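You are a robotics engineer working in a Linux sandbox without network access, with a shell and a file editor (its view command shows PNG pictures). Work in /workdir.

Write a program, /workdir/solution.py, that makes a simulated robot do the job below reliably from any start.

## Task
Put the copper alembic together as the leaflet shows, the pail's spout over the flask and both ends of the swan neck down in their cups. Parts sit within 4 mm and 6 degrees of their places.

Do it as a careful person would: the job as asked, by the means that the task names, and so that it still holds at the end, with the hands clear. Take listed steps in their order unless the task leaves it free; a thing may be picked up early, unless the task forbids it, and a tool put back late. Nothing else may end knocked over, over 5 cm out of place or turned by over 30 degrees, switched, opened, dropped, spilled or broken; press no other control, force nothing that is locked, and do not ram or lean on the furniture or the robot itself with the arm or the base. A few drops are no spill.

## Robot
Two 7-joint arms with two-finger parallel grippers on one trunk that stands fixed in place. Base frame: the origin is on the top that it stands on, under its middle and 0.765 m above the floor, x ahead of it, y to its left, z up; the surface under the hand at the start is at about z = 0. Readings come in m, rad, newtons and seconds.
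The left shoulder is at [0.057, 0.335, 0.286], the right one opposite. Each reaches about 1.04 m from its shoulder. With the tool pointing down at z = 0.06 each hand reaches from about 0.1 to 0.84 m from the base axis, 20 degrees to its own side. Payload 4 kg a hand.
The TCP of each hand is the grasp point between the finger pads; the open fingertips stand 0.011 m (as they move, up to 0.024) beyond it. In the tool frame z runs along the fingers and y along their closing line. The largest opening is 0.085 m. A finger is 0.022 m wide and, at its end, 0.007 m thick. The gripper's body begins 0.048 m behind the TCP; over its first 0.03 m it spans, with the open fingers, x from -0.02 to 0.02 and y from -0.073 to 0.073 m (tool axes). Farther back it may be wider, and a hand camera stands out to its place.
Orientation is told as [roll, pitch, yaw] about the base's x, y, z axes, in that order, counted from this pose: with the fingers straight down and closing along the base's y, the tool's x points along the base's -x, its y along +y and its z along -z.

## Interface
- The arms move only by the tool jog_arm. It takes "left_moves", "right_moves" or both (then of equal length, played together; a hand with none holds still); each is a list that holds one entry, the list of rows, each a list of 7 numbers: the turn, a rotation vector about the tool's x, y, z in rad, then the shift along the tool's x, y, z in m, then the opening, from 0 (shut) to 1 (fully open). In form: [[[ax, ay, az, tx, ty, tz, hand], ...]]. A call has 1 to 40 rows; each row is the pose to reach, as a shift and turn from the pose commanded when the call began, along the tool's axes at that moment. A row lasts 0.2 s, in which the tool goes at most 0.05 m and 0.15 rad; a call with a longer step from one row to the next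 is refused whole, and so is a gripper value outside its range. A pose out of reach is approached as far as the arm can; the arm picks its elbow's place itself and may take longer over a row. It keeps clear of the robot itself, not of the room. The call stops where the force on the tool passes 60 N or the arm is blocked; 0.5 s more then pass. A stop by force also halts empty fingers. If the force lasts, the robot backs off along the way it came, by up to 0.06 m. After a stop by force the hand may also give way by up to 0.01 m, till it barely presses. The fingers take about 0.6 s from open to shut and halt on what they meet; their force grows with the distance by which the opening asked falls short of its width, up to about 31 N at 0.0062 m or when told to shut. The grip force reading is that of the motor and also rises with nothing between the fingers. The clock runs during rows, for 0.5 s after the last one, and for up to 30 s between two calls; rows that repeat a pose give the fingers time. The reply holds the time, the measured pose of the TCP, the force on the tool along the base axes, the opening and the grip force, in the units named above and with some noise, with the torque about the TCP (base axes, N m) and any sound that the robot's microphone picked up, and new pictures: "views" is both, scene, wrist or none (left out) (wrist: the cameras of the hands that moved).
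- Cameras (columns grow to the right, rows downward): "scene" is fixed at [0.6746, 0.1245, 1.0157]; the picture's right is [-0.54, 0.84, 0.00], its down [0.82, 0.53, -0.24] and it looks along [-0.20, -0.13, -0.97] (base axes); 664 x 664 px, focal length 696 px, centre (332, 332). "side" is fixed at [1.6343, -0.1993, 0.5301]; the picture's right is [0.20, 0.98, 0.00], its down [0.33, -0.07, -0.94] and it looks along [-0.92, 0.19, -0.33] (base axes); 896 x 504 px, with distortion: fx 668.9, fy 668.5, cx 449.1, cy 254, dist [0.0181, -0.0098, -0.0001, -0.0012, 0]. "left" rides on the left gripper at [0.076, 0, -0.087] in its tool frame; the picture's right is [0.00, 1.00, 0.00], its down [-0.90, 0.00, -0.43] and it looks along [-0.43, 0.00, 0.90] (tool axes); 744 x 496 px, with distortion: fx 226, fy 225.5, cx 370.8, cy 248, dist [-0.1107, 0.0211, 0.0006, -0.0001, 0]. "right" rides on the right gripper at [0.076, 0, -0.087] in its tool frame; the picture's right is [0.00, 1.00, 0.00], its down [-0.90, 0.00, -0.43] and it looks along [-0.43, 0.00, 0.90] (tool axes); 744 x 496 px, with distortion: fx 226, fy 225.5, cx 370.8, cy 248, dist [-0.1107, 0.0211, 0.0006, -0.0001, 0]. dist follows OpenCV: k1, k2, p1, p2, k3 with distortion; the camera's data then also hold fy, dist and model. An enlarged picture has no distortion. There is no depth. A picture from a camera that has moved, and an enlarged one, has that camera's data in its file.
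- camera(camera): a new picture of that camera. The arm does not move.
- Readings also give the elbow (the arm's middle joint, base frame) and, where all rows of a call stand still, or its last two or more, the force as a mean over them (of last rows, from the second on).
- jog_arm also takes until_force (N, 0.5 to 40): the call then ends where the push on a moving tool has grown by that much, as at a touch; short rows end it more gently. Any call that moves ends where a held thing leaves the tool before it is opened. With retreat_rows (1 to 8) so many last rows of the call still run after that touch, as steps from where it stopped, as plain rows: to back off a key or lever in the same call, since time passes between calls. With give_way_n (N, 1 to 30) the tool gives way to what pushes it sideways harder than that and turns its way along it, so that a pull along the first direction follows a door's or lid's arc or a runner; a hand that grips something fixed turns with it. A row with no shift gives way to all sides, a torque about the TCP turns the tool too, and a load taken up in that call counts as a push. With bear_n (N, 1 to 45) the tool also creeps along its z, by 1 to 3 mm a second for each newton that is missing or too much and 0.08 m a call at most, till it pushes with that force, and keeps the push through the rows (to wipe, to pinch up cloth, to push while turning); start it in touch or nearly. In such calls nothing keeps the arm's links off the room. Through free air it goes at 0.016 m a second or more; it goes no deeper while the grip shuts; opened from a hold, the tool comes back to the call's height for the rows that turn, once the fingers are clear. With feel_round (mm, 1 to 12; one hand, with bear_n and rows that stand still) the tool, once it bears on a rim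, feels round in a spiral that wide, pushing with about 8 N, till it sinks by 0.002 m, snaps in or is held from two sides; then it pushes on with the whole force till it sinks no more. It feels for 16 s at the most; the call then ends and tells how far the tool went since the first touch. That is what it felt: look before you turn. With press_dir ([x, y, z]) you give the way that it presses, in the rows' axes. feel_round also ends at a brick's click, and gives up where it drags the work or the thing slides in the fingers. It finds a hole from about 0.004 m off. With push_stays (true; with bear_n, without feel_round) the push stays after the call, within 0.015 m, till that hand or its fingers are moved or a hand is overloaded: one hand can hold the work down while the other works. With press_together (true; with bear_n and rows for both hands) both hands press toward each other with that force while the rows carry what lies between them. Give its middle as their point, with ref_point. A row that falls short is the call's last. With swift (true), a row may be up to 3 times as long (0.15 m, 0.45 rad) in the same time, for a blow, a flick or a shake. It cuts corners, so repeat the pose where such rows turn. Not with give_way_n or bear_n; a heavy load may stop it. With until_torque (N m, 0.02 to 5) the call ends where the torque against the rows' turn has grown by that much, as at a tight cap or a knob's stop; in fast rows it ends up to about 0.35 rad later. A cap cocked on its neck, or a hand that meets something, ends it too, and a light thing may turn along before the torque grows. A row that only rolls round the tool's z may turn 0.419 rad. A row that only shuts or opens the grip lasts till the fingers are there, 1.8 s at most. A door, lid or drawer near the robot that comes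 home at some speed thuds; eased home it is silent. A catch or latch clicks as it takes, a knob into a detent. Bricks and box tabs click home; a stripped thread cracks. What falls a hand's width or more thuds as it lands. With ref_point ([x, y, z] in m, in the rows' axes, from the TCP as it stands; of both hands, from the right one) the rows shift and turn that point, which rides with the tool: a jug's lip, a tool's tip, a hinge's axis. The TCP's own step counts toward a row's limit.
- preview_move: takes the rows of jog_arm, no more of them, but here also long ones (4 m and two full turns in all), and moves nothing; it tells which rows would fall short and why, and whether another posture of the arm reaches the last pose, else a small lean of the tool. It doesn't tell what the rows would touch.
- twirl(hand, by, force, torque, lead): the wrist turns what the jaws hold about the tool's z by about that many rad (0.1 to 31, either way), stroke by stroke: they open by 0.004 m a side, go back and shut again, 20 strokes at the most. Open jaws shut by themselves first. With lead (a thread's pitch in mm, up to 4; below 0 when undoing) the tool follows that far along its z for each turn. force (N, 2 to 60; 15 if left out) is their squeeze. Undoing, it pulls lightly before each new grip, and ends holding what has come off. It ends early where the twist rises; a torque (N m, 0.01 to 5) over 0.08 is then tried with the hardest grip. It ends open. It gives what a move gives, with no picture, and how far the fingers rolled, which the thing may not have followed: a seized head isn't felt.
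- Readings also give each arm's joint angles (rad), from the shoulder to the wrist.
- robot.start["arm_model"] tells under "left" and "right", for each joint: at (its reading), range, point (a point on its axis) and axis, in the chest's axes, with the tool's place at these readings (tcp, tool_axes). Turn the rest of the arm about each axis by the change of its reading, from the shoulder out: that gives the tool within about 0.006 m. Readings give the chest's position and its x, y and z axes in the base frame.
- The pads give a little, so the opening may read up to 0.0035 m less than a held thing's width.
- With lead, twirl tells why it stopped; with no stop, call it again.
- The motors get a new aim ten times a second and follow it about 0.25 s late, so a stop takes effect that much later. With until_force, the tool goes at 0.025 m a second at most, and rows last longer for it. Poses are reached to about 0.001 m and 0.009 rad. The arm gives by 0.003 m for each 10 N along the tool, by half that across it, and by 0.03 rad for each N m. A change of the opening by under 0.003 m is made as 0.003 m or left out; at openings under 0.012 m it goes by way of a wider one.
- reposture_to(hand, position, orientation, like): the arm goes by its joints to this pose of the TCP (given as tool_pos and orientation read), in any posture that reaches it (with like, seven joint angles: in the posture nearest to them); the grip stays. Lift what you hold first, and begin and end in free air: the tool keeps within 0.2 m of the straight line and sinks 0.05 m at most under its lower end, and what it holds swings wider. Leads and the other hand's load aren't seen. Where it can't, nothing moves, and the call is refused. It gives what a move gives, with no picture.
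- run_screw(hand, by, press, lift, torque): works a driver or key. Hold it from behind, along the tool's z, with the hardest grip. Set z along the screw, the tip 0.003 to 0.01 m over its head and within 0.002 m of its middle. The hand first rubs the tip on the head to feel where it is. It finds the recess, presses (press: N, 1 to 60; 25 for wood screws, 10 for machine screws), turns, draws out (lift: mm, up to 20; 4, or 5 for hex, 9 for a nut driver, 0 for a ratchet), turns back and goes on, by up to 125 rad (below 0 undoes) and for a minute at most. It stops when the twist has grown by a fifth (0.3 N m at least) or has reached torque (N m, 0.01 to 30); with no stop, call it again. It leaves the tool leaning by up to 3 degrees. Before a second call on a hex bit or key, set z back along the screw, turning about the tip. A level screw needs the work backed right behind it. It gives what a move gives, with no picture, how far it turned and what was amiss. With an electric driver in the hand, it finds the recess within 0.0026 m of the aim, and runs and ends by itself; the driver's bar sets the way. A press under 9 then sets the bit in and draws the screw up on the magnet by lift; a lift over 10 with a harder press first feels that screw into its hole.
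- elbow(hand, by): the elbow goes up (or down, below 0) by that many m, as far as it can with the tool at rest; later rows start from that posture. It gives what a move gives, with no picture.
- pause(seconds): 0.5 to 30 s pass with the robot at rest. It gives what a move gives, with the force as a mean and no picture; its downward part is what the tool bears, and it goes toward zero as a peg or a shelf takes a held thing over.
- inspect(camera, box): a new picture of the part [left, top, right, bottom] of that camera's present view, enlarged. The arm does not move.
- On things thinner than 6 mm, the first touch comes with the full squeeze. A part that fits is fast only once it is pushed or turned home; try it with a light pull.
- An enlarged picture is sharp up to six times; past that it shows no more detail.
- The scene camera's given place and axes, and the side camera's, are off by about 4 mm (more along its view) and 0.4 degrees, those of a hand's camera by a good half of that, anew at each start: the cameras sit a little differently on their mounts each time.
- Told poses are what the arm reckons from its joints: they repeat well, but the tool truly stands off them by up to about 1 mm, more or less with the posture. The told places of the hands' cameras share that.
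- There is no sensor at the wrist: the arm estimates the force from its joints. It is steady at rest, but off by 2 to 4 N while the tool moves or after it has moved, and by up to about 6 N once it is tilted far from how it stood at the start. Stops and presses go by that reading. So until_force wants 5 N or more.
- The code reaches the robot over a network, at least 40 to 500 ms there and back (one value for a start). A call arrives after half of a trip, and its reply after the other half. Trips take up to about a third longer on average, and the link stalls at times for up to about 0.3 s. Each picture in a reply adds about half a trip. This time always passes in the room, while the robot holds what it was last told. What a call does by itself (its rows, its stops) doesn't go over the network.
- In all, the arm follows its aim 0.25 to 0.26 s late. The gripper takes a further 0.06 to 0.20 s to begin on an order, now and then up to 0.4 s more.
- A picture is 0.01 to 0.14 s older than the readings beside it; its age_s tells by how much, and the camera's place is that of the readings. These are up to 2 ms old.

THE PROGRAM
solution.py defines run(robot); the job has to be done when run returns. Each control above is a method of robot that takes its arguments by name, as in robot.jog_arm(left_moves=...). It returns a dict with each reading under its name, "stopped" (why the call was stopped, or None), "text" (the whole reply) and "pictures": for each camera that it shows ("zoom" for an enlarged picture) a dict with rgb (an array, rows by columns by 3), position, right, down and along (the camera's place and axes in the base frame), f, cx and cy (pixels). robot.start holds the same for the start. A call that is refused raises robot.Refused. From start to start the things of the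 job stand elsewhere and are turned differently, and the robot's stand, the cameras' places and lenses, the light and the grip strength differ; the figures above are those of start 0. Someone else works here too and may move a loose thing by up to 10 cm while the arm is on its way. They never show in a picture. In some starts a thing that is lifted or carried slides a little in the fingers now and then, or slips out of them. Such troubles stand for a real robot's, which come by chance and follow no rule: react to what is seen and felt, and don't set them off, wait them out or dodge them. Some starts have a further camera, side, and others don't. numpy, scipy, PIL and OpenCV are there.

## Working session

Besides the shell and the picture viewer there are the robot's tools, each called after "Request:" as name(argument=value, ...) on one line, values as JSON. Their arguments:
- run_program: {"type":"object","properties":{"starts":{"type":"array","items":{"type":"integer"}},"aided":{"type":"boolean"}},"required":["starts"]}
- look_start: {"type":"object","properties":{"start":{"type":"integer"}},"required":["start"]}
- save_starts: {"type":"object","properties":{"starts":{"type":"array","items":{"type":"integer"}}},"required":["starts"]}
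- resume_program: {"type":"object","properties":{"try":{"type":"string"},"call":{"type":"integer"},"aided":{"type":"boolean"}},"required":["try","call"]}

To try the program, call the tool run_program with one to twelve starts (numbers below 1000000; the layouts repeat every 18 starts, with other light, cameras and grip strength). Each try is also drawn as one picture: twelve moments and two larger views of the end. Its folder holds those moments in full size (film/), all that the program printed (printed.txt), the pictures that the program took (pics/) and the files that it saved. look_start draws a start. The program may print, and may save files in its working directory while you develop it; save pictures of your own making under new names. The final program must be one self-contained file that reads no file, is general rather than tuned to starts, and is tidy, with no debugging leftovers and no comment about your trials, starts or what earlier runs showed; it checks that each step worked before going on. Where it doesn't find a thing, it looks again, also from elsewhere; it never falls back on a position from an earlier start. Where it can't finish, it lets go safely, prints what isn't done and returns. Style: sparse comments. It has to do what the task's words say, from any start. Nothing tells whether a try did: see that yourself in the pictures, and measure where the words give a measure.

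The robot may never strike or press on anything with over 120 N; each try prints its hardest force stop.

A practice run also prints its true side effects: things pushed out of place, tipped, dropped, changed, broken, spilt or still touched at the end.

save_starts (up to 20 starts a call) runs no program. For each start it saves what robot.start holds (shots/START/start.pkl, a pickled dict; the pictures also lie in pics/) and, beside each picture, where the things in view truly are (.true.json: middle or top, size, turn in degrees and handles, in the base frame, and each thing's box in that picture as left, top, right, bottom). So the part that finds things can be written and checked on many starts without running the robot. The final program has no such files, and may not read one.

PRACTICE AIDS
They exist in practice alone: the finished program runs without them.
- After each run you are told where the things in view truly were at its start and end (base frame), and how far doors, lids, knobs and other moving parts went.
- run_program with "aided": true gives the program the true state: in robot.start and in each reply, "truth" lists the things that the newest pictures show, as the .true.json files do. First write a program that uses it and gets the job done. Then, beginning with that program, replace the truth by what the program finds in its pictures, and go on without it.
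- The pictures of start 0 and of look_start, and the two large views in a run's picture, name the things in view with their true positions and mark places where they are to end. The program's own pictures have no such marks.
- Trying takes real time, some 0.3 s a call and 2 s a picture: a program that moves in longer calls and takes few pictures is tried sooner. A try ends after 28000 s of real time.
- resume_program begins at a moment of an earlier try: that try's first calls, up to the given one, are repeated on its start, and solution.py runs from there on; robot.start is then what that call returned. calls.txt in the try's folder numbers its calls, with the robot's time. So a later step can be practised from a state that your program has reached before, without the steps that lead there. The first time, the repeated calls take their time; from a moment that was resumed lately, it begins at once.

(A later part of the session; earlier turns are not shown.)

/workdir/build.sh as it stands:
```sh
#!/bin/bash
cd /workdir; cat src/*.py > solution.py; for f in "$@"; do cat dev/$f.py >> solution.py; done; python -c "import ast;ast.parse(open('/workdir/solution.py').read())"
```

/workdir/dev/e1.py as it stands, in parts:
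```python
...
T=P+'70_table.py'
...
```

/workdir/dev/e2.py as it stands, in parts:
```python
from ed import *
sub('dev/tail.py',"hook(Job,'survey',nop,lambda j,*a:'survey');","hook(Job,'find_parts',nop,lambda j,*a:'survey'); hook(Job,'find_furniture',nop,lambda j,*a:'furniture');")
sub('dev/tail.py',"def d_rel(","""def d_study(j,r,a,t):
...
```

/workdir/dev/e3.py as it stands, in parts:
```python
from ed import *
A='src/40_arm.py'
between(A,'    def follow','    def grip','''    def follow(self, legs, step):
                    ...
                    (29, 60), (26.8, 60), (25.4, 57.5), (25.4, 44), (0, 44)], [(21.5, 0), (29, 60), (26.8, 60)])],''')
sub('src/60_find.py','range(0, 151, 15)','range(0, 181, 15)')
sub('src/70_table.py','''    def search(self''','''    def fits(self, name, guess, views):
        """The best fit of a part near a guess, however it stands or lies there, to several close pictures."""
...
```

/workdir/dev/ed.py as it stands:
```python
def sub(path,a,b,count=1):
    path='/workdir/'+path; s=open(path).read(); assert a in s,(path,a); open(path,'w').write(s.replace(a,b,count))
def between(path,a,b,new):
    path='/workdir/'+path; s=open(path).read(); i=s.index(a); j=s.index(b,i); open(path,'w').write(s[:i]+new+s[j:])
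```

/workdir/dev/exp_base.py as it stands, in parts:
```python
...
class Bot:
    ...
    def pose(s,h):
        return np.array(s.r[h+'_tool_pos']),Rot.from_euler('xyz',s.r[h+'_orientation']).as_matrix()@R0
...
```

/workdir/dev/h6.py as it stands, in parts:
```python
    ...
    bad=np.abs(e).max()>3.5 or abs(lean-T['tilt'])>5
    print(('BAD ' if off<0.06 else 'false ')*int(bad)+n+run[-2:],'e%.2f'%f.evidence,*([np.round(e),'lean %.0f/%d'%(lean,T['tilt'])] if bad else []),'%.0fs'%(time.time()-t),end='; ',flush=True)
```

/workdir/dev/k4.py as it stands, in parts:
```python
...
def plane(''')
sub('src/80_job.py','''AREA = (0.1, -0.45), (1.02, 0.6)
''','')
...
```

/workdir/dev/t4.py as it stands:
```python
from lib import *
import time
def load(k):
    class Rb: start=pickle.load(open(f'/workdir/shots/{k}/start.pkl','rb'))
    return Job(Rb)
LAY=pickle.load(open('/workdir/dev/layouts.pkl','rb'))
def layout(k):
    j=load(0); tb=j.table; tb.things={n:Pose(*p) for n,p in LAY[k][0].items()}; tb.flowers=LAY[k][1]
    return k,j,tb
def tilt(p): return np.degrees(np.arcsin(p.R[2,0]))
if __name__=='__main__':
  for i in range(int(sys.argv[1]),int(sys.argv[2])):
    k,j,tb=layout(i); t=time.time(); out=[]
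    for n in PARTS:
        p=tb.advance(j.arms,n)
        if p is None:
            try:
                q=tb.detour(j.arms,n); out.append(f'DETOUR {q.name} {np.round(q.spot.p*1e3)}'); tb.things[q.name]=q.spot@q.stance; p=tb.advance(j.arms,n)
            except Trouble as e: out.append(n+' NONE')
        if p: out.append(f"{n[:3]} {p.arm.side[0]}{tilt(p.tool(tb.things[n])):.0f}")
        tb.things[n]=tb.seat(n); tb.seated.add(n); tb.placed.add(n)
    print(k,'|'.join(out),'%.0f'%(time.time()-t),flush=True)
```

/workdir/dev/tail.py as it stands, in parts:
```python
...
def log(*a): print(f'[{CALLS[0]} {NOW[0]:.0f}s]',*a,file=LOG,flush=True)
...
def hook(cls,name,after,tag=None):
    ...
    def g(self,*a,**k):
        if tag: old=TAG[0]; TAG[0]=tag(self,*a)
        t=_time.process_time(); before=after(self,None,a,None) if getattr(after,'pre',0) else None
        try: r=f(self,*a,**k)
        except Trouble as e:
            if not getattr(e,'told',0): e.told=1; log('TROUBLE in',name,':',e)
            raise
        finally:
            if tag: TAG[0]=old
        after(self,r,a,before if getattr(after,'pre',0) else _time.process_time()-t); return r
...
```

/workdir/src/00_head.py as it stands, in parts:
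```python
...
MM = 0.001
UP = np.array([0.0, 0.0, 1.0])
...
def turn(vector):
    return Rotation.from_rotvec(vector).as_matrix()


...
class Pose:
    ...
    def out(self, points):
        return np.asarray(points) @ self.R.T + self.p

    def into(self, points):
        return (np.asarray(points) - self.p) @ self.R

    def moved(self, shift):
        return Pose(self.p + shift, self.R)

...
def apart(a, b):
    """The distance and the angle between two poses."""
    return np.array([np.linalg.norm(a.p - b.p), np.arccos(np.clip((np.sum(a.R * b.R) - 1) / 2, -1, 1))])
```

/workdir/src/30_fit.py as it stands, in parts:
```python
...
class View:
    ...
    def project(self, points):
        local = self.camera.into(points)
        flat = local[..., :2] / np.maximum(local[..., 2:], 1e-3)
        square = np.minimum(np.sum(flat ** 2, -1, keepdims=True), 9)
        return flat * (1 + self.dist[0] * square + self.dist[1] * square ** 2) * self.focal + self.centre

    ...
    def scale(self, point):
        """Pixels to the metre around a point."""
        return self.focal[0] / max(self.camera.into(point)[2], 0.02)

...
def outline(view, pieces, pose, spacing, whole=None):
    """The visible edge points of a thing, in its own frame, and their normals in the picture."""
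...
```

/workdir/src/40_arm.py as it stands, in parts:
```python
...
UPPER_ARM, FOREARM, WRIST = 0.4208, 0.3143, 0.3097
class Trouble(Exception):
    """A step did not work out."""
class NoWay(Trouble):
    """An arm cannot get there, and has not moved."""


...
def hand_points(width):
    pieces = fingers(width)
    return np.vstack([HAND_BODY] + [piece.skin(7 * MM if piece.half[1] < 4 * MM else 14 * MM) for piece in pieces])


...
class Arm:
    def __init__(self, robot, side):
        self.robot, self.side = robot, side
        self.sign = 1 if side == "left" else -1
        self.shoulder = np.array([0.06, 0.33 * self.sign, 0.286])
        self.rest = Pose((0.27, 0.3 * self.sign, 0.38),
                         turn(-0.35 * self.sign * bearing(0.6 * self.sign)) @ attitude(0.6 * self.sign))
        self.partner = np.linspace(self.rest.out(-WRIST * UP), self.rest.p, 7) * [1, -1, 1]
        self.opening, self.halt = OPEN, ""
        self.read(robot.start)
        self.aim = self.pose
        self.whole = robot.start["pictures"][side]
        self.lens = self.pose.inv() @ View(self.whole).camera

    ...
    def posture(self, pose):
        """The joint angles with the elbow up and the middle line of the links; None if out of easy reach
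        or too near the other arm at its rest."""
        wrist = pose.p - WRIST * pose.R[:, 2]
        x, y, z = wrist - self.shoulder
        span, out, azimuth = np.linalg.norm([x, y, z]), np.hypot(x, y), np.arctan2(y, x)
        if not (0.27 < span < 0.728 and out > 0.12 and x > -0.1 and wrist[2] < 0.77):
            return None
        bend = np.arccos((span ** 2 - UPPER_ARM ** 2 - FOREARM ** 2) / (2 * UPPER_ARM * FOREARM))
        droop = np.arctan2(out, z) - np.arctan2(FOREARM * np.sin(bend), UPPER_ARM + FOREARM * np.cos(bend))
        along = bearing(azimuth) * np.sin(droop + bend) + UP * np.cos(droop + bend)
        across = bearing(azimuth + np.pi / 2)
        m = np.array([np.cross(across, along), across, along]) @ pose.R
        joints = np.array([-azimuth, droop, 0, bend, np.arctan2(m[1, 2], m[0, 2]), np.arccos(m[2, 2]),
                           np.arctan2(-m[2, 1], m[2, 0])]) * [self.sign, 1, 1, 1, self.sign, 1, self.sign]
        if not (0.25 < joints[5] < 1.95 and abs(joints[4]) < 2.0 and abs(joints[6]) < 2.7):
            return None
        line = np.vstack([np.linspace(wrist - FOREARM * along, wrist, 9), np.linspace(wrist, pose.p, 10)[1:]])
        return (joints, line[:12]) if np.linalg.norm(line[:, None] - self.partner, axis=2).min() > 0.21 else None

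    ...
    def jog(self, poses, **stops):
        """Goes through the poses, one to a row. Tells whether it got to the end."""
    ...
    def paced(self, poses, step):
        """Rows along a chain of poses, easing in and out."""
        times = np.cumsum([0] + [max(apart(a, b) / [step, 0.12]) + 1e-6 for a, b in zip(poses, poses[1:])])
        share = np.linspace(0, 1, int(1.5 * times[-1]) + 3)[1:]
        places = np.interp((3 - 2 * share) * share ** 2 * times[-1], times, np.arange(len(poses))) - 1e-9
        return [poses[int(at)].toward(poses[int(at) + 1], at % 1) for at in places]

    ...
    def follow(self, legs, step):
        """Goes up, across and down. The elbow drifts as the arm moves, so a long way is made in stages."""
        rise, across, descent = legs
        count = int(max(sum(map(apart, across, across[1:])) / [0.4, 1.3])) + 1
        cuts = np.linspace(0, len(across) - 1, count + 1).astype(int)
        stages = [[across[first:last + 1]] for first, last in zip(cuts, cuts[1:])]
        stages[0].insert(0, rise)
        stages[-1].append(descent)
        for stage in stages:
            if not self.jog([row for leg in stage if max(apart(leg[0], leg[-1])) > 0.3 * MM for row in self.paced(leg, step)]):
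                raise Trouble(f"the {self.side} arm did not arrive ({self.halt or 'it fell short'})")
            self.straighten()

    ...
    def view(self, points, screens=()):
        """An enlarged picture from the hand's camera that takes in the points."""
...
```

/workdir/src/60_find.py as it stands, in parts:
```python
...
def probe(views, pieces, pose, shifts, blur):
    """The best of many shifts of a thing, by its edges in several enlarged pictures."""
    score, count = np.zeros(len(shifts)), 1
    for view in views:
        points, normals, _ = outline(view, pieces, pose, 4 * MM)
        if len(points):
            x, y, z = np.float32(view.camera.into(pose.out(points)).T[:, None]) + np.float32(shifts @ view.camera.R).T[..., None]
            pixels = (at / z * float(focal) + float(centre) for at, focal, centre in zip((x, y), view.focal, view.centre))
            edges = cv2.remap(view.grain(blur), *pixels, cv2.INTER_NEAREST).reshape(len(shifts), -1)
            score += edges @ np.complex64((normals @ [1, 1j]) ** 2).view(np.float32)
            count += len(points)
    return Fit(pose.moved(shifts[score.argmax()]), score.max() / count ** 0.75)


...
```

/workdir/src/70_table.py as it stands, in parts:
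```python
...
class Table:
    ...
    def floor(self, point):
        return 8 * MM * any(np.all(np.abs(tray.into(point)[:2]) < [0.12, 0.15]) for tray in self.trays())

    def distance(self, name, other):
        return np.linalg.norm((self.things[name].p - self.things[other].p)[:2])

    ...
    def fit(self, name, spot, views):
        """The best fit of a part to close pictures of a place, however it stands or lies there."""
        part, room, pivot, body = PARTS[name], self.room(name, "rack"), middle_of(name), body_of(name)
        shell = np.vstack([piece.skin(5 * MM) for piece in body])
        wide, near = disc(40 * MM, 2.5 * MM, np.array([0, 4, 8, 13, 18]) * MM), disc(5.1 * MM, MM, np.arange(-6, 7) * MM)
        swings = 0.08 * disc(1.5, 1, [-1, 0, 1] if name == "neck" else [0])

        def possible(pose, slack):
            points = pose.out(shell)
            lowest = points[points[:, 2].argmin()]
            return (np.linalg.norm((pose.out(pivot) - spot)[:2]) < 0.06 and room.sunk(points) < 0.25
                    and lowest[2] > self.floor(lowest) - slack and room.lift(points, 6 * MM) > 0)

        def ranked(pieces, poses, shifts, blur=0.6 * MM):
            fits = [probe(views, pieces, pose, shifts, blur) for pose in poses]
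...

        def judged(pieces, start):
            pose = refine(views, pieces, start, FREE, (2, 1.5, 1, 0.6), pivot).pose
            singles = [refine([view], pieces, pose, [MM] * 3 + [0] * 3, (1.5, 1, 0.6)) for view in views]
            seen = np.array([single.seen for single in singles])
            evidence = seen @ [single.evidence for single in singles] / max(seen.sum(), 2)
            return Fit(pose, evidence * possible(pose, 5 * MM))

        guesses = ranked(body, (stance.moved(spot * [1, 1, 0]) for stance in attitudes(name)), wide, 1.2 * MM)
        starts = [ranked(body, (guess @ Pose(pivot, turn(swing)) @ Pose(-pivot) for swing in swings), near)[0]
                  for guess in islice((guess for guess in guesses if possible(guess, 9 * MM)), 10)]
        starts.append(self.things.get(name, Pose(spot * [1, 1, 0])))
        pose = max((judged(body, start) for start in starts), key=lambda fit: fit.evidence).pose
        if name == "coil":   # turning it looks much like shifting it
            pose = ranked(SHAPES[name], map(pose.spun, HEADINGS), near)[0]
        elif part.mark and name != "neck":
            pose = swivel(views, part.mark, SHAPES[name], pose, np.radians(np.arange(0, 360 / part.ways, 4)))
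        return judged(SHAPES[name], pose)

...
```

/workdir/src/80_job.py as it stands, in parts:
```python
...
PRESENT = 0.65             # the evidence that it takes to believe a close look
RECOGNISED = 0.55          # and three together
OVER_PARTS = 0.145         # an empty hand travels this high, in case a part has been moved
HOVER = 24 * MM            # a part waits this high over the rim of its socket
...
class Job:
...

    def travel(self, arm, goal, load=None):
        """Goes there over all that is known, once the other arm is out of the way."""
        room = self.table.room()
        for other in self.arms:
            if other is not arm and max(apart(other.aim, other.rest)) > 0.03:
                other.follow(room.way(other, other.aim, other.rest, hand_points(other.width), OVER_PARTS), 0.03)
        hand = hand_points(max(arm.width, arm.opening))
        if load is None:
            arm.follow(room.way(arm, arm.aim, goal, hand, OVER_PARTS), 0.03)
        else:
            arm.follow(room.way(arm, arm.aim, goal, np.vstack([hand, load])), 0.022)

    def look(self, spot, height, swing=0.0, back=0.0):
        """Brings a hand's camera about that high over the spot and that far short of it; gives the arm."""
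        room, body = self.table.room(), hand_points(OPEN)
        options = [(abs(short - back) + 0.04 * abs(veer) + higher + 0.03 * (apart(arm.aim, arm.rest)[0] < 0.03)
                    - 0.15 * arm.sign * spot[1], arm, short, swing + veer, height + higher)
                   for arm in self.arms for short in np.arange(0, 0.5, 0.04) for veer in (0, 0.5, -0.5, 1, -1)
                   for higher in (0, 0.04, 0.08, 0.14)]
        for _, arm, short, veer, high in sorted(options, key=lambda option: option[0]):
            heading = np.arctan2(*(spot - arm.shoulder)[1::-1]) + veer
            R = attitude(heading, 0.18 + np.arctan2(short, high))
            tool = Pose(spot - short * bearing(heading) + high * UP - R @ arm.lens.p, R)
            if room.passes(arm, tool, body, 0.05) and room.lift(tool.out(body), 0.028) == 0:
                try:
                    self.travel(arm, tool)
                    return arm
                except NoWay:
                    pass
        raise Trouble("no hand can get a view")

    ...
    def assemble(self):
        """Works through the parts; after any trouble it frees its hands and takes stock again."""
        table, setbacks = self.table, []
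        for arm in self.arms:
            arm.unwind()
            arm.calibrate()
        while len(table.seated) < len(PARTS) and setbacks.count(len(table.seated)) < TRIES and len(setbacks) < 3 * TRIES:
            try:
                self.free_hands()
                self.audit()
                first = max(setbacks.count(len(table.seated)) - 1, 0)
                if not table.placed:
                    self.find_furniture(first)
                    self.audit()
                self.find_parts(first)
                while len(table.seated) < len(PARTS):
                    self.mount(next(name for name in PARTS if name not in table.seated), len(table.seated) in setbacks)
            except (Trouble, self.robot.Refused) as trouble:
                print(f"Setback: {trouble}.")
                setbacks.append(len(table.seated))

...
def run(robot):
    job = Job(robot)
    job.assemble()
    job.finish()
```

View /workdir/view/i1.png

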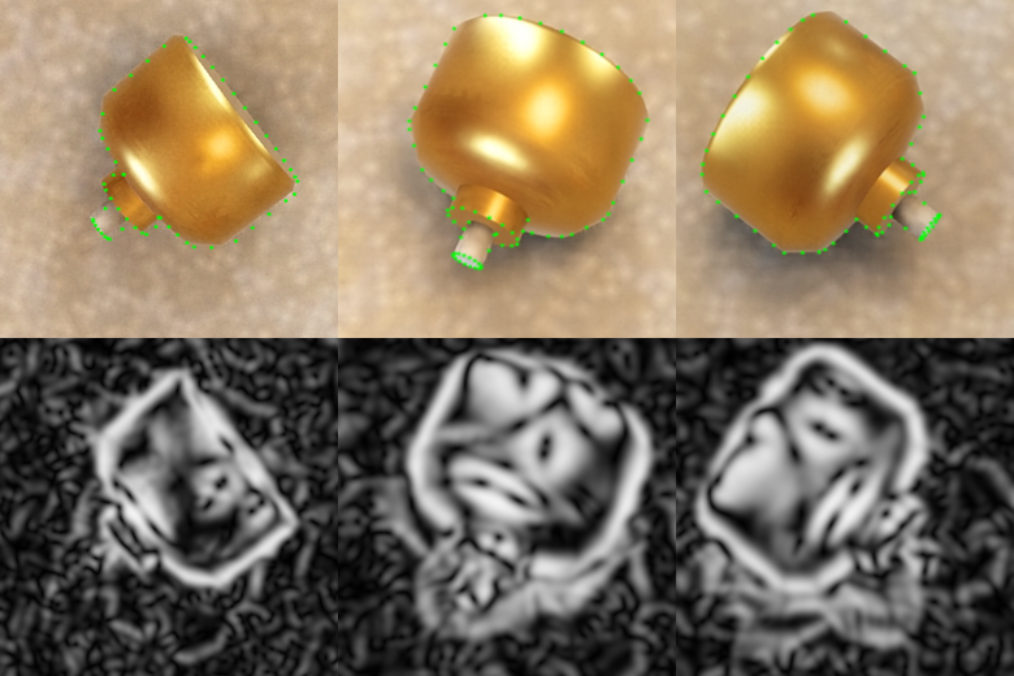

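```bash
cd /workdir/dev && cp -r ../src src_029 && python - <<'E'
from ed import *
sub('src/60_find.py','''        points, normals, _ = outline(view, pieces, pose, 4 * MM)
        if len(points):
            x, y, z = np.float32(view.camera.into(pose.out(points)).T[:, None]) + np.float32(shifts @ view.camera.R).T[..., None]
''','''        points, normals, _ = outline(view, pieces, pose, 4 * MM)
        if len(points):
            cells = np.rint(view.project(pose.out(points)) / (3 * MM * view.scale(pose.p)))
            spread = np.unique(cells @ [1, 1j], return_index=True)[1]
            points, normals = view.camera.into(pose.out(points[spread])), normals[spread]
            x, y, z = np.float32(points.T[:, None]) + np.float32(shifts @ view.camera.R).T[..., None]
''')
sub('src/70_table.py','''    def distance(self, name, other):''','''    def ground(self, point):
        return max(self.floor(point), 18 * MM * np.all(np.abs(self.things["stand"].into(point)[:2]) < [0.127, 0.057]))

    def distance(self, name, other):''')
sub('src/70_table.py','lowest[2] > self.floor(lowest) - slack','lowest[2] > self.ground(lowest) - slack')
sub('src/70_table.py','np.array([0, 4, 8, 13, 18]) * MM','np.array([0, 4, 8, 13, 18, 22]) * MM')
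sub('src/70_table.py','''        starts = [ranked(body, (guess @ Pose(pivot, turn(swing)) @ Pose(-pivot) for swing in swings), near)[0]
                  for guess in islice((guess for guess in guesses if possible(guess, 9 * MM)), 10)]
        starts.append(self.things.get(name, Pose(spot * [1, 1, 0])))
''','''        guesses = [ranked(body, (guess @ Pose(pivot, turn(swing)) @ Pose(-pivot) for swing in swings), near)[0]
                   for guess in islice((guess for guess in guesses if possible(guess, 9 * MM)), 24)]
        starts = ranked(body, guesses, near)[:10] + [self.things.get(name, Pose(spot * [1, 1, 0]))]
''')
sub('dev/h6.py',"n+run[-2:],'e%.2f'%f.evidence,*([np.round(e),'lean %.0f/%d'%(lean,T['tilt'])] if bad else []),'%.0fs'%(time.time()-t),end","n[:4]+run[-2:],'%.0f'%(100*f.evidence),*([A[-1]['call'],np.round(e),'lean %.0f/%d'%(lean,T['tilt'])] if bad and off<0.06 else []),end")
E
export OMP_NUM_THREADS=1; R="029_start70 029_start71 029_start72 029_start73 029_start74 029_start75"; time (python h6.py 0 all $R > /tmp/a.txt & python h6.py 1 all $R > /tmp/b.txt; wait); cat /tmp/a.txt; echo; cat /tmp/b.txt
```

```text
Still running in the background as job /tmp/bash_jobs.1000/f9e931ec763e (pid 3762).
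```

```bash
cd /workdir && grep -n -B3 -A3 "robot's body" runs/029_start75/log.txt | cut -c1-330 | head -40; grep -n -B8 -A3 "MOVED alembic leaflet" runs/029_start70/log.txt | cut -c1-260 | head -30
```

```text
407-[1132 3266s]   straighten left [-0.55, 0.16, -1.23, 2.41, 0.5, 0.74, -1.93] -> [0.48, 0.03, -0.12, 2.44, 0.29, 0.68, -1.69]
408-[1140 3282s]   straighten left [1.21, -0.7, 0.6, 1.98, 0.26, 1.42, -1.26] -> [-0.36, -0.37, 0.01, 1.96, -0.34, 1.47, -0.21]
409-[1145 3295s]   straighten right [-0.56, -0.56, -1.27, 2.03, -0.47, 0.96, -0.72] -> [0.55, 0.02, -0.8, 2.04, 0.42, 0.92, -1.74]
410:[1146 3299s]    !! jog_arm None ["right hand out of reach, approached as far as the arm can: row 16 (row 16: the arm would meet the robot's body; short by 0.006 m and 0.017 rad)"] at [0.188, 0.2535, 0.1485] rows 19
411-[1146 3299s]    jog short right [10.   0.9] joints [1.34, 0.85, -0.59, 1.49, 1.23, 1.23, -2.12] goal [187. 261. 142.] rows 19
412-[1146 3299s] TROUBLE in look : the right arm did not arrive (out of reach)
413-[1149 3306s]   straighten right [0.88, 0.27, -0.74, 2.17, 1.16, 0.87, -2.02] -> [1.47, 0.2, -0.04, 2.18, 1.01, 0.71, -1.88]
--
419-[1173 3352s] SEARCH 1.0 flas 116|pail 185|coil 141|neck 131 cpu 29
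420-[1182 3400s]   straighten left [1.38, -0.77, 0.58, 1.98, 0.36, 1.48, -1.44] -> [-0.36, -0.38, 0.01, 1.97, -0.34, 1.47, -0.21]
421-[1187 3413s]   straighten right [-0.56, -0.56, -1.28, 2.03, -0.47, 0.96, -0.71] -> [0.74, 0.01, -0.6, 2.05, 0.41, 0.92, -1.72]
422:[1188 3417s]    !! jog_arm None ["right hand out of reach, approached as far as the arm can: row 16 (row 16: the arm would meet the robot's body; short by 0.006 m and 0.017 rad)"] at [0.1892, 0.2547, 0.1482] rows 19
423-[1188 3417s]    jog short right [10.2  1.1] joints [1.4, 0.82, -0.48, 1.48, 1.16, 1.18, -2.09] goal [188. 263. 142.] rows 19
424-[1188 3417s] TROUBLE in look : the right arm did not arrive (out of reach)
425-[1191 3424s]   straighten right [1.02, 0.24, -0.56, 2.17, 1.12, 0.83, -1.99] -> [1.44, 0.2, -0.07, 2.18, 1.02, 0.72, -1.9]
--
436-[1227 3530s]   straighten left [-0.55, 0.16, -1.24, 2.41, 0.5, 0.74, -1.93] -> [0.5, 0.03, -0.1, 2.44, 0.29, 0.67, -1.68]
437-[1235 3546s]   straighten left [1.2, -0.7, 0.58, 1.98, 0.26, 1.42, -1.26] -> [-0.36, -0.37, 0.0, 1.96, -0.34, 1.47, -0.21]
438-[1240 3559s]   straighten right [-0.56, -0.56, -1.27, 2.04, -0.47, 0.96, -0.71] -> [0.57, 0.02, -0.77, 2.05, 0.42, 0.92, -1.73]
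439:[1241 3563s]    !! jog_arm None ["right hand out of reach, approached as far as the arm can: row 16 (row 16: the arm would meet the robot's body; short by 0.007 m and 0.017 rad)"] at [0.1878, 0.2529, 0.1487] rows 19
440-[1241 3563s]    jog short right [11.1  1. ] joints [1.35, 0.84, -0.58, 1.49, 1.22, 1.22, -2.12] goal [187. 262. 142.] rows 19
441-[1241 3563s] TROUBLE in look : the right arm did not arrive (out of reach)
442-[1244 3570s]   straighten right [0.92, 0.26, -0.69, 2.17, 1.14, 0.86, -2.0] -> [1.45, 0.2, -0.06, 2.18, 1.0, 0.72, -1.87]
--
451-[1276 3667s]   straighten left [-0.55, 0.16, -1.25, 2.42, 0.51, 0.74, -1.94] -> [0.43, 0.04, -0.17, 2.44, 0.3, 0.68, -1.69]
452-[1284 3683s]   straighten left [1.2, -0.69, 0.59, 1.98, 0.26, 1.42, -1.26] -> [-0.36, -0.37, 0.01, 1.96, -0.34, 1.47, -0.21]
453-[1289 3696s]   straighten right [-0.56, -0.56, -1.27, 2.04, -0.47, 0.96, -0.71] -> [0.7, 0.01, -0.64, 2.05, 0.42, 0.92, -1.73]
454:[1290 3700s]    !! jog_arm None ["right hand out of reach, approached as far as the arm can: row 16 (row 16: the arm would meet the robot's body; short by 0.006 m and 0.017 rad)"] at [0.1881, 0.253, 0.1486] rows 19
455-[1290 3700s]    jog short right [10.1  0.7] joints [1.39, 0.83, -0.51, 1.49, 1.18, 1.19, -2.11] goal [187. 261. 142.] rows 19
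456-[1290 3700s] TROUBLE in look : the right arm did not arrive (out of reach)
457-[1296 3716s]   straighten right [0.53, -0.48, 0.45, 1.98, -0.07, 1.37, -0.69] -> [-0.34, -0.38, 0.02, 1.97, -0.34, 1.47, -0.22]
85-[280 771s] PLAN burner none cpu 1.3
86-[280 771s] DETOUR
87-[280 771s] SHIFT burner right [517. -83.  46.] w40 head -98->76 tilt -30->60 FALLEN cpu 6.6 [600. 157.   0.] lean 90
88-[282 795s]   straighten right [0.36, 0.58, -0.38, 1.62, 0.29, 1.02, -1.9] -> [0.62, 0.54, 0.01, 1.63, 0.04, 0.99, -1.68]
89-[284 799s]   see take burner : burner e1.09 s0.91 shift [ 0.2 -0.7  0. ] vs truth [ 0.8 -0.7 22.1] yaw -177
90-[286 804s]   guarded True err [0.1 0.5 0.2] F [ 0.6 -2.4  0.6] lag [-0.5  0.6 -0.4]
91-[287 804s]   see take burner : burner e0.98 s0.79 shift [-0.2  0.  -0. ] vs truth [ 0.6 -0.7 22.1] yaw -177
92-[292 819s]   straighten right [0.3, 0.94, -0.27, 1.33, 0.3, 0.37, -0.24] -> [0.43, 0.92, -0.02, 1.34, -0.21, 0.36, 0.15]
93:[293 824s]    MOVED alembic leaflet [0.359, -0.21, 0.133] 133.0 -> [0.358, -0.207, 0.133] 134.0 0
94-[293 824s]    !! jog_arm stopped in row 16 (right hand): the arm was blocked (upper arm on something outside); the commanded pose is now the measured one ['the right upper arm leant on something, up to 62 N', 'hardest press of base, trunk or arm so far: 61 
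95-[293 824s]    jog short right [25.4  2.7] joints [-0.13, 1.47, -1.12, 1.23, 0.12, 0.53, 1.34] goal [601. 137.  50.] rows 16
96-[293 824s] TROUBLE in set_down : the right arm did not arrive (stopped in row 16 (right hand): the arm was blocked (upper arm on something outside); the commanded pose is now the measured one)
--
158-[500 1400s] PLAN burner none cpu 0.8
159-[500 1400s] DETOUR
160-[500 1400s] SHIFT burner right [518. -80.  48.] w40 head -93->83 tilt -25->64 FALLEN cpu 6.0 [600. 158.   0.] lean 90
161-[502 1418s]   straighten right [0.42, 0.58, -0.35, 1.62, 0.33, 1.01, -1.9] -> [0.65, 0.55, 0.02, 1.63, 0.09, 0.97, -1.7]
162-[504 1422s]   see take burner : burner e1.16 s0.97 shift [-0.1 -1.1  0. ] vs truth [ 0.3 -1.1 22.2] yaw 180
163-[506 1427s]   guarded True err [ 0.4  0.3 -0.6] F [-0.4 -0.7  3.4] lag [ 0.5  0.2 -0. ]
164-[507 1427s]   see take burner : burner e0.91 s0.82 shift [ 0.1  0.4 -0. ] vs truth [ 0.4 -0.7 22.2] yaw 180
165-[512 1442s]   straighten right [0.25, 1.01, -0.26, 1.19, 0.25, 0.36, -0.05] -> [0.37, 0.99, -0.01, 1.2, -0.27, 0.36, 0.33]
166:[513 1446s]    MOVED alembic leaflet [0.359, -0.206, 0.133] 135.0 -> [0.359, -0.161, 0.133] 138.0 0
167-[513 1446s]    !! jog_arm stopped in row 18 (right hand): the arm was blocked (upper arm on something outside); the commanded pose is now the measured one ['the right upper arm leant on something, up to 62 N', 'hardest press of base, trunk or arm so far: 6
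168-[513 1446s]    jog short right [22.4  2.6] joints [-0.18, 1.54, -1.19, 1.29, 0.21, 0.45, 1.39] goal [601. 136.  50.] rows 18
169-[513 1446s] TROUBLE in set_down : the right arm did not arrive (stopped in row 18 (right hand): the arm was blocked (upper arm on something outside); the commanded pose is now the measured one)
```

```bash
cat /tmp/bash_jobs.1000/f9e931ec763e/stdout /tmp/bash_jobs.1000/f9e931ec763e/stderr
```

```text
burn70 136; burn70 132; burn70 134; burn71 143; false braz71 34; false braz71 38; false braz71 29; false braz71 37; burn72 138; burn72 142; false siev72 0; burn72 121; false siev72 58; burn72 130; false siev72 0; burn72 131; burn73 140; braz73 107; false coil73 22; boil73 109; siev73 133; helm73 122; helm73 119; helm73 124; flas73 106; flas73 108; flas73 107; flas73 101; burn74 148; boil74 98; boil74 133; siev74 150; helm74 128; helm74 123; flas74 96; pail74 148; neck74 98; neck74 103; burn75 136; burn75 136; braz75 112; boil75 141; siev75 107; siev75 155; siev75 151; colu75 89; colu75 120; helm75 122; 
burn70 136; burn70 136; burn70 135; burn70 136; burn71 144; false braz71 22; false braz71 22; false braz71 13; false braz71 23; false burn72 36; false siev72 54; burn72 130; false siev72 0; burn72 129; false siev72 40; false siev72 52; burn73 141; burn73 138; false coil73 21; braz73 101; boil73 116; colu73 139; helm73 123; helm73 123; flas73 111; flas73 119; flas73 120; flas73 104; burn74 140; braz74 105; boil74 108; siev74 139; colu74 120; helm74 125; helm74 122; flas74 120; coil74 79; neck74 96; neck74 107; burn75 138; braz75 109; braz75 107; siev75 158; siev75 158; siev75 143; siev75 133; colu75 137; colu75 134; helm75 114; 
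real	15m48.407s
user	30m2.029s
sys	0m4.761s
```

```bash
cd /workdir/dev && python - <<'E'
from ed import *
sub('src/80_job.py','RECOGNISED = 0.55          # and three together\n','')
sub('src/80_job.py','RECOGNISED','PRESENT',2)
sub('src/40_arm.py','''        """Goes up, across and down. The elbow drifts as the arm moves, so a long way is made in stages."""
        rise, across, descent = legs
        count = int(max(sum(map(apart, across, across[1:])) / [0.4, 1.3])) + 1
''','''        """Goes up, across and down. The elbow sinks aside as the arm moves, so a long way is made in stages:
        the lower the upper arm, the shorter."""
        rise, across, descent = legs
        care = np.interp(max(self.posture(pose)[0][1] for pose in across[1:]), (0.7, 1.0), (1, 2.5))
        count = int(care * max(sum(map(apart, across, across[1:])) / [0.4, 1.3])) + 1
''')
sub('src/40_arm.py','''            if not self.jog([row for leg in stage if max(apart(leg[0], leg[-1])) > 0.3 * MM for row in self.paced(leg, step)]):
                raise Trouble(f"the {self.side} arm did not arrive ({self.halt or 'it fell short'})")
''','''            rows = [row for leg in stage if max(apart(leg[0], leg[-1])) > 0.3 * MM for row in self.paced(leg, step)]
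            if not self.jog(rows):
                kind = NoWay if self.halt == "out of reach" else Trouble
                raise kind(f"the {self.side} arm did not arrive ({self.halt or 'it fell short'})")
''')
sub('src/40_arm.py','An arm cannot get there, and has not moved.','An arm cannot get there.')
sub('src/40_arm.py','''        self.partner = np.linspace(self.rest.out(-WRIST * UP), self.rest.p, 7) * [1, -1, 1]
''','''        self.others = np.vstack([np.linspace(self.rest.out(-WRIST * UP), self.rest.p, 7),   # the hand, column and mast
                                 np.linspace(self.shoulder - 0.25 * UP, self.shoulder + 0.15 * UP, 7),
                                 np.linspace((-0.08, 0, 0), (-0.08, 0, 0.7), 9)]) * [1, -1, 1]
''')
sub('src/40_arm.py','self.partner','self.others')
sub('src/40_arm.py','or too near the other arm at its rest.','or too near the rest of the robot.')
between('src/80_job.py','    def travel(self','    def look(self','''    def travel(self, arm, goal, load=None):
        """Goes there over all that is known, once the other arm is out of the way; by its rest pose if need be."""
        room = self.table.room()
        for other in self.arms:
            if other is not arm and max(apart(other.aim, other.rest)) > 0.03:
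                other.follow(room.way(other, other.aim, other.rest, hand_points(other.width), OVER_PARTS), 0.03)
        hand = hand_points(max(arm.width, arm.opening))
        body, lowest, step = (hand, OVER_PARTS, 0.03) if load is None else (np.vstack([hand, load]), 0.0, 0.022)
        try:
            ways = [room.way(arm, arm.aim, goal, body, lowest)]
        except NoWay:
            ways = [room.way(arm, *ends, body, lowest) for ends in ((arm.aim, arm.rest), (arm.rest, goal))]
        for way in ways:
            arm.follow(way, step)

''')
E
grep -n -B6 "no clear way" /workdir/runs/029_start73/log.txt | cut -c1-220 | head -24
export OMP_NUM_THREADS=1; time (python t4.py 0 9 > /tmp/a.txt & python t4.py 9 18 > /tmp/b.txt; wait); cat /tmp/a.txt /tmp/b.txt | grep -c . ; cat /tmp/a.txt /tmp/b.txt | grep "DETOUR\|NONE"
```

```text
361-[1084 3024s] SEARCH 0.85 coil 118 cpu 5
362-[1091 3045s]   straighten left [2.12, 0.58, 1.08, 2.1, 0.18, 0.65, -1.56] -> [1.35, 0.39, 0.0, 2.07, 0.81, 0.92, -2.23]
363-[1094 3052s]   straighten left [0.34, 0.42, -0.42, 1.64, 0.42, 0.5, -0.36] -> [0.61, 0.38, -0.02, 1.65, 0.04, 0.46, -0.04]
364-[1098 3062s]   straighten left [-0.86, 0.81, -1.05, 2.11, 0.0, 0.5, 1.5] -> [-0.18, 0.51, -0.01, 2.13, -0.97, 0.86, 2.46]
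365-[1099 3062s] STUDY flask e1.07 at [431.  71.  35.] lean 51 guess off 0 | truth err [ 0. -0.  1.] tilt 51 cpu 10
366-[1099 3062s] SHIFT flask left [432.  73.  43.] w36 head 118->116 tilt 19->-30 FALLEN cpu 1.4 [487.  81.   0.] lean 0
367:[1099 3062s] TROUBLE in take : the left arm has no clear way
--
388-[1188 3305s]   straighten left [1.12, 0.25, 0.62, 2.05, -0.24, 0.73, 0.25] -> [0.64, 0.22, 0.04, 2.03, -0.02, 0.71, 0.02]
389-[1192 3313s]   straighten left [1.89, 0.45, 0.72, 2.09, 0.49, 0.73, -1.89] -> [1.36, 0.39, 0.0, 2.08, 0.82, 0.91, -2.24]
390-[1195 3320s]   straighten left [0.34, 0.42, -0.41, 1.64, 0.42, 0.49, -0.36] -> [0.61, 0.38, -0.02, 1.65, 0.04, 0.46, -0.04]
391-[1199 3330s]   straighten left [-0.87, 0.82, -1.06, 2.11, 0.03, 0.51, 1.48] -> [-0.18, 0.51, -0.02, 2.13, -0.96, 0.86, 2.45]
392-[1200 3330s] STUDY flask e1.07 at [431.  71.  35.] lean 51 guess off 0 | truth err [ 0. -0.  1.] tilt 51 cpu 10
393-[1200 3330s] SHIFT flask left [432.  73.  43.] w36 head 117->116 tilt 19->-30 FALLEN cpu 1.6 [487.  81.   0.] lean 0
394:[1200 3330s] TROUBLE in take : the left arm has no clear way
--
412-[1269 3525s]   straighten left [1.12, 0.25, 0.62, 2.05, -0.24, 0.73, 0.25] -> [0.62, 0.23, 0.02, 2.03, -0.0, 0.7, 0.01]
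413-[1273 3533s]   straighten left [1.89, 0.45, 0.72, 2.1, 0.49, 0.72, -1.9] -> [1.36, 0.39, 0.0, 2.08, 0.81, 0.91, -2.24]
414-[1276 3540s]   straighten left [0.34, 0.42, -0.41, 1.64, 0.41, 0.49, -0.36] -> [0.61, 0.38, -0.02, 1.65, 0.03, 0.46, -0.04]
415-[1280 3550s]   straighten left [-0.87, 0.82, -1.07, 2.11, 0.03, 0.5, 1.48] -> [-0.18, 0.51, -0.01, 2.14, -0.97, 0.86, 2.47]
416-[1281 3550s] STUDY flask e1.06 at [431.  71.  35.] lean 51 guess off 0 | truth err [ 0. -0.  1.] tilt 51 cpu 10
417-[1281 3550s] SHIFT flask left [432.  73.  43.] w36 head 117->116 tilt 19->-30 FALLEN cpu 1.4 [487.  81.   0.] lean 0
418:[1281 3550s] TROUBLE in take : the left arm has no clear way
--
18
real	0m41.614s
user	1m19.445s
sys	0m1.591s
```

```bash
cd /workdir/dev && python - <<'E'
from ed import *
sub('src/80_job.py','''            except (Trouble, self.robot.Refused) as trouble:
                print(f"Setback''','''            except Exception as trouble:   # also a refused call, or a picture that cannot be measured
                print(f"Setback''')
sub('dev/tail.py','''            raise
        finally:''','''            raise
        except Exception as e:
            if not getattr(e,'told',0): e.told=1; log('EXC',traceback.format_exc()[-900:]); print('EXC',repr(e))
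            raise
        finally:''')
E
export OMP_NUM_THREADS=1; time (timeout 560 python t6.py 0 9 > /tmp/a.txt & timeout 560 python t6.py 9 18 > /tmp/b.txt; wait); cat /tmp/a.txt /tmp/b.txt | grep -c . ; cat /tmp/a.txt /tmp/b.txt | grep -o "[^|]*NONE"
```

```text
20
nec-90 NONE
col90.0 NONE
fla90 NONE
nec-90 NONE
real	7m8.197s
user	12m57.259s
sys	0m2.526s
```

```bash
cd /workdir && ./build.sh
```

```text
(no output)
```

Request:
run_program(starts=[76,77,78,79])

```text
start 76: the program ran to its end; ended at 647 s after 331 calls; force stops 0; side effects: none; picture: runs/030_start76/film.png
truly, at the start (base frame, m): alembic stand middle [0.526, -0.036, 0.049], turned 137.0 degrees; spirit burner middle [0.902, -0.115, 0.028], turned 134.0 degrees; onion helmet middle [0.678, -0.163, 0.042], turned 134.0 degrees; iron brazier ring middle [0.823, -0.039, 0.037], turned 134.0 degrees; lavender column middle [0.739, -0.251, 0.038], turned 134.0 degrees; copper boiler middle [0.821, -0.179, 0.052], turned 134.0 degrees; swan neck middle [0.349, 0.132, 0.075], turned 137.0 degrees; brass sieve middle [0.705, 0.037, 0.015], turned -88.0 degrees; cooling coil middle [0.378, 0.331, 0.061], turned -59.0 degrees; cooling pail middle [0.495, 0.212, 0.046], turned -141.0 degrees; blue glass flask middle [0.33, 0.246, 0.036], turned 29.0 degrees; alembic part tray middle [0.413, 0.244, 0.043], turned 137.0 degrees; alembic leaflet middle [0.337, -0.22, 0.133], turned 130.0 degrees; flower bunch middle [0.641, -0.456, 0.254], turned 45.0 degrees
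truly, at the end (base frame, m): alembic stand middle [0.526, -0.036, 0.049], turned 137.0 degrees; spirit burner middle [0.576, -0.082, 0.038], turned -164.0 degrees; onion helmet middle [0.578, -0.082, 0.229], turned 136.0 degrees; iron brazier ring middle [0.576, -0.082, 0.047], turned 78.0 degrees; lavender column middle [0.577, -0.082, 0.175], turned 136.0 degrees; copper boiler middle [0.576, -0.082, 0.111], turned 165.0 degrees; swan neck middle [0.536, -0.044, 0.251], turned 138.0 degrees; brass sieve middle [0.577, -0.082, 0.148], turned -86.0 degrees; cooling coil middle [0.493, -0.006, 0.147], turned 139.0 degrees; cooling pail middle [0.482, 0.005, 0.13], turned 137.0 degrees; blue glass flask middle [0.451, 0.034, 0.046], turned 31.0 degrees; alembic leaflet middle [0.337, -0.22, 0.133], turned 130.0 degrees; alembic part tray middle [0.413, 0.244, 0.043], turned 137.0 degrees; flower bunch middle [0.641, -0.456, 0.254], turned 45.0 degrees
The alembic is put together.

start 77: the program ran to its end; ended at 651 s after 295 calls; force stops 0; side effects: none; picture: runs/030_start77/film.png
truly, at the start (base frame, m): alembic stand middle [0.511, -0.04, 0.049], turned 135.0 degrees; spirit burner middle [0.711, 0.032, 0.02], turned 54.0 degrees; onion helmet middle [0.678, -0.163, 0.042], turned 134.0 degrees; iron brazier ring middle [0.823, -0.039, 0.037], turned 134.0 degrees; lavender column middle [0.759, -0.257, 0.038], turned 64.0 degrees; copper boiler middle [0.821, -0.179, 0.052], turned 134.0 degrees; swan neck middle [0.345, 0.141, 0.075], turned 134.0 degrees; brass sieve middle [0.767, 0.089, 0.015], turned 171.0 degrees; cooling coil middle [0.335, 0.228, 0.061], turned -149.0 degrees; cooling pail middle [0.459, 0.293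, 0.046], turned -57.0 degrees; blue glass flask middle [0.364, 0.323, 0.036], turned -104.0 degrees; alembic leaflet middle [0.358, -0.21, 0.133], turned 127.0 degrees; alembic part tray middle [0.414, 0.249, 0.043], turned 134.0 degrees; flower bunch middle [0.641, -0.456, 0.254], turned 45.0 degrees; flower jug middle [0.668, -0.458, 0.101], turned -5.0 degrees; alembic part tray middle [0.795, -0.148, 0.007], turned 134.0 degrees
truly, at the end (base frame, m): alembic stand middle [0.511, -0.04, 0.049], turned 135.0 degrees; spirit burner middle [0.559, -0.088, 0.038], turned 54.0 degrees; onion helmet middle [0.557, -0.089, 0.229], turned 134.0 degrees; iron brazier ring middle [0.557, -0.088, 0.047], turned 134.0 degrees; lavender column middle [0.557, -0.089, 0.175], turned 64.0 degrees; copper boiler middle [0.557, -0.088, 0.111], turned 149.0 degrees; swan neck middle [0.519, -0.049, 0.251], turned 134.0 degrees; brass sieve middle [0.557, -0.089, 0.148], turned 171.0 degrees; cooling coil middle [0.48, -0.009, 0.147], turned 137.0 degrees; cooling pail middle [0.468, 0.002, 0.13], turned 136.0 degrees; blue glass flask middle [0.439, 0.032, 0.046], turned -119.0 degrees; alembic leaflet middle [0.358, -0.21, 0.133], turned 127.0 degrees; alembic part tray middle [0.414, 0.249, 0.043], turned 134.0 degrees; flower bunch middle [0.641, -0.456, 0.254], turned 45.0 degrees
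The alembic is put together.

start 78: the program ran to its end; ended at 713 s after 311 calls; force stops 0; side effects: none; picture: runs/030_start78/film.png
truly, at the start (base frame, m): alembic stand middle [0.475, -0.075, 0.049], turned 135.0 degrees; spirit burner middle [0.699, 0.023, 0.02], turned 150.0 degrees; onion helmet middle [0.655, -0.193, 0.042], turned 136.0 degrees; iron brazier ring middle [0.795, -0.064, 0.037], turned 136.0 degrees; lavender column middle [0.644, -0.052, 0.03], turned -54.0 degrees; copper boiler middle [0.798, -0.204, 0.052], turned 136.0 degrees; swan neck middle [0.31, 0.105, 0.075], turned 134.0 degrees; brass sieve middle [0.843, -0.126, 0.023], turned -133.0 degrees; cooling coil middle [0.394, 0.107, 0.061], turned 42.0 degrees; cooling pail middle [0.425, 0.286, 0.046], turned 76.0 degrees; blue glass flask middle [0.487, 0.22, 0.036], turned -60.0 degrees; alembic part tray middle [0.379, 0.213, 0.043], turned 134.0 degrees; alembic leaflet middle [0.282, -0.253, 0.133], turned 146.0 degrees; flower bunch middle [0.606, -0.491, 0.254], turned 45.0 degrees; flower jug middle [0.633, -0.493, 0.101], turned -5.0 degrees
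truly, at the end (base frame, m): alembic stand middle [0.475, -0.075, 0.049], turned 135.0 degrees; spirit burner middle [0.523, -0.123, 0.038], turned 135.0 degrees; onion helmet middle [0.525, -0.121, 0.229], turned 135.0 degrees; iron brazier ring middle [0.524, -0.123, 0.047], turned 135.0 degrees; lavender column middle [0.525, -0.122, 0.175], turned -54.0 degrees; copper boiler middle [0.524, -0.122, 0.111], turned 136.0 degrees; swan neck middle [0.485, -0.083, 0.251], turned 136.0 degrees; brass sieve middle [0.524, -0.123, 0.148], turned 122.0 degrees; cooling coil middle [0.445, -0.043, 0.147], turned 137.0 degrees; cooling pail middle [0.433, -0.033, 0.13], turned 135.0 degrees; blue glass flask middle [0.403, -0.003, 0.046], turned -60.0 degrees; alembic leaflet middle [0.282, -0.253, 0.133], turned 146.0 degrees; flower bunch middle [0.606, -0.491, 0.254], turned 45.0 degrees; alembic part tray middle [0.379, 0.213, 0.043], turned 134.0 degrees
truly, parts that move: giftbox right inner wall turns from 90 (shut) to 0 (open) degrees: 0 at the start, 0 to 0 on the way, 0 at the end; giftbox right back ear turns from 90 (shut) to 0 (open) degrees: 0 at the start, 0 to 0 on the way, 0 at the end; giftbox right wall top turns from 90 (shut) to 0 (open) degrees: 0 at the start, 0 to 0 on the way, 0 at the end
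Setback: the sieve does not sit right.
The alembic is put together.

start 79: the program ran to its end; ended at 658 s after 326 calls; force stops 0; side effects: none; picture: runs/030_start79/film.png
truly, at the start (base frame, m): alembic stand middle [0.471, -0.008, 0.049], turned 135.0 degrees; spirit burner middle [0.716, -0.064, 0.028], turned -44.0 degrees; onion helmet middle [0.654, -0.121, 0.042], turned 135.0 degrees; iron brazier ring middle [0.796, 0.006, 0.037], turned 135.0 degrees; lavender column middle [0.699, -0.185, 0.038], turned 48.0 degrees; copper boiler middle [0.797, -0.134, 0.052], turned 135.0 degrees; swan neck middle [0.31, 0.176, 0.075], turned 134.0 degrees; brass sieve middle [0.669, 0.056, 0.015], turned 93.0 degrees; cooling coil middle [0.398, 0.199, 0.061], turned 134.0 degrees; cooling pail middle [0.429, 0.323, 0.046], turned -128.0 degrees; blue glass flask middle [0.274, 0.296, 0.036], turned -77.0 degrees; alembic leaflet middle [0.302, -0.173, 0.133], turned 141.0 degrees; flower bunch middle [0.606, -0.421, 0.254], turned 45.0 degrees; alembic part tray middle [0.379, 0.284, 0.043], turned 134.0 degrees; flower jug middle [0.633, -0.423, 0.101], turned -5.0 degrees
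truly, at the end (base frame, m): alembic stand middle [0.471, -0.008, 0.049], turned 135.0 degrees; spirit burner middle [0.519, -0.056, 0.038], turned -44.0 degrees; onion helmet middle [0.521, -0.056, 0.229], turned 136.0 degrees; iron brazier ring middle [0.52, -0.056, 0.047], turned 135.0 degrees; lavender column middle [0.521, -0.057, 0.175], turned 78.0 degrees; copper boiler middle [0.521, -0.056, 0.111], turned 150.0 degrees; swan neck middle [0.481, -0.017, 0.251], turned 135.0 degrees; brass sieve middle [0.52, -0.056, 0.148], turned 93.0 degrees; cooling coil middle [0.44, 0.023, 0.147], turned 132.0 degrees; cooling pail middle [0.429, 0.034, 0.13], turned 135.0 degrees; blue glass flask middle [0.399, 0.064, 0.046], turned -1.0 degrees; alembic leaflet middle [0.302, -0.173, 0.133], turned 141.0 degrees; flower bunch middle [0.606, -0.421, 0.254], turned 45.0 degrees; alembic part tray middle [0.379, 0.284, 0.043], turned 134.0 degrees
The alembic is put together.
```

```bash
cd /workdir; ls runs/030_start78 runs/030_start78/film | head -30; cp -al runs/030_start78 dev/data/; grep -n "inspect" runs/030_start78/calls.txt | sed -n 1,3p | cut -c1-200
```

```text
runs/030_start78:
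calls.txt
film
film.png
pics
printed.txt
solution.py

runs/030_start78/film:
00_0s.png
01_27s.png
02_55s.png
03_79s.png
04_123s.png
05_159s.png
06_232s.png
07_293s.png
08_367s.png
09_477s.png
10_593s.png
11_713s.png
6:6 21.4 s inspect
12:12 36.2 s inspect
46:46 127.8 s inspect
```

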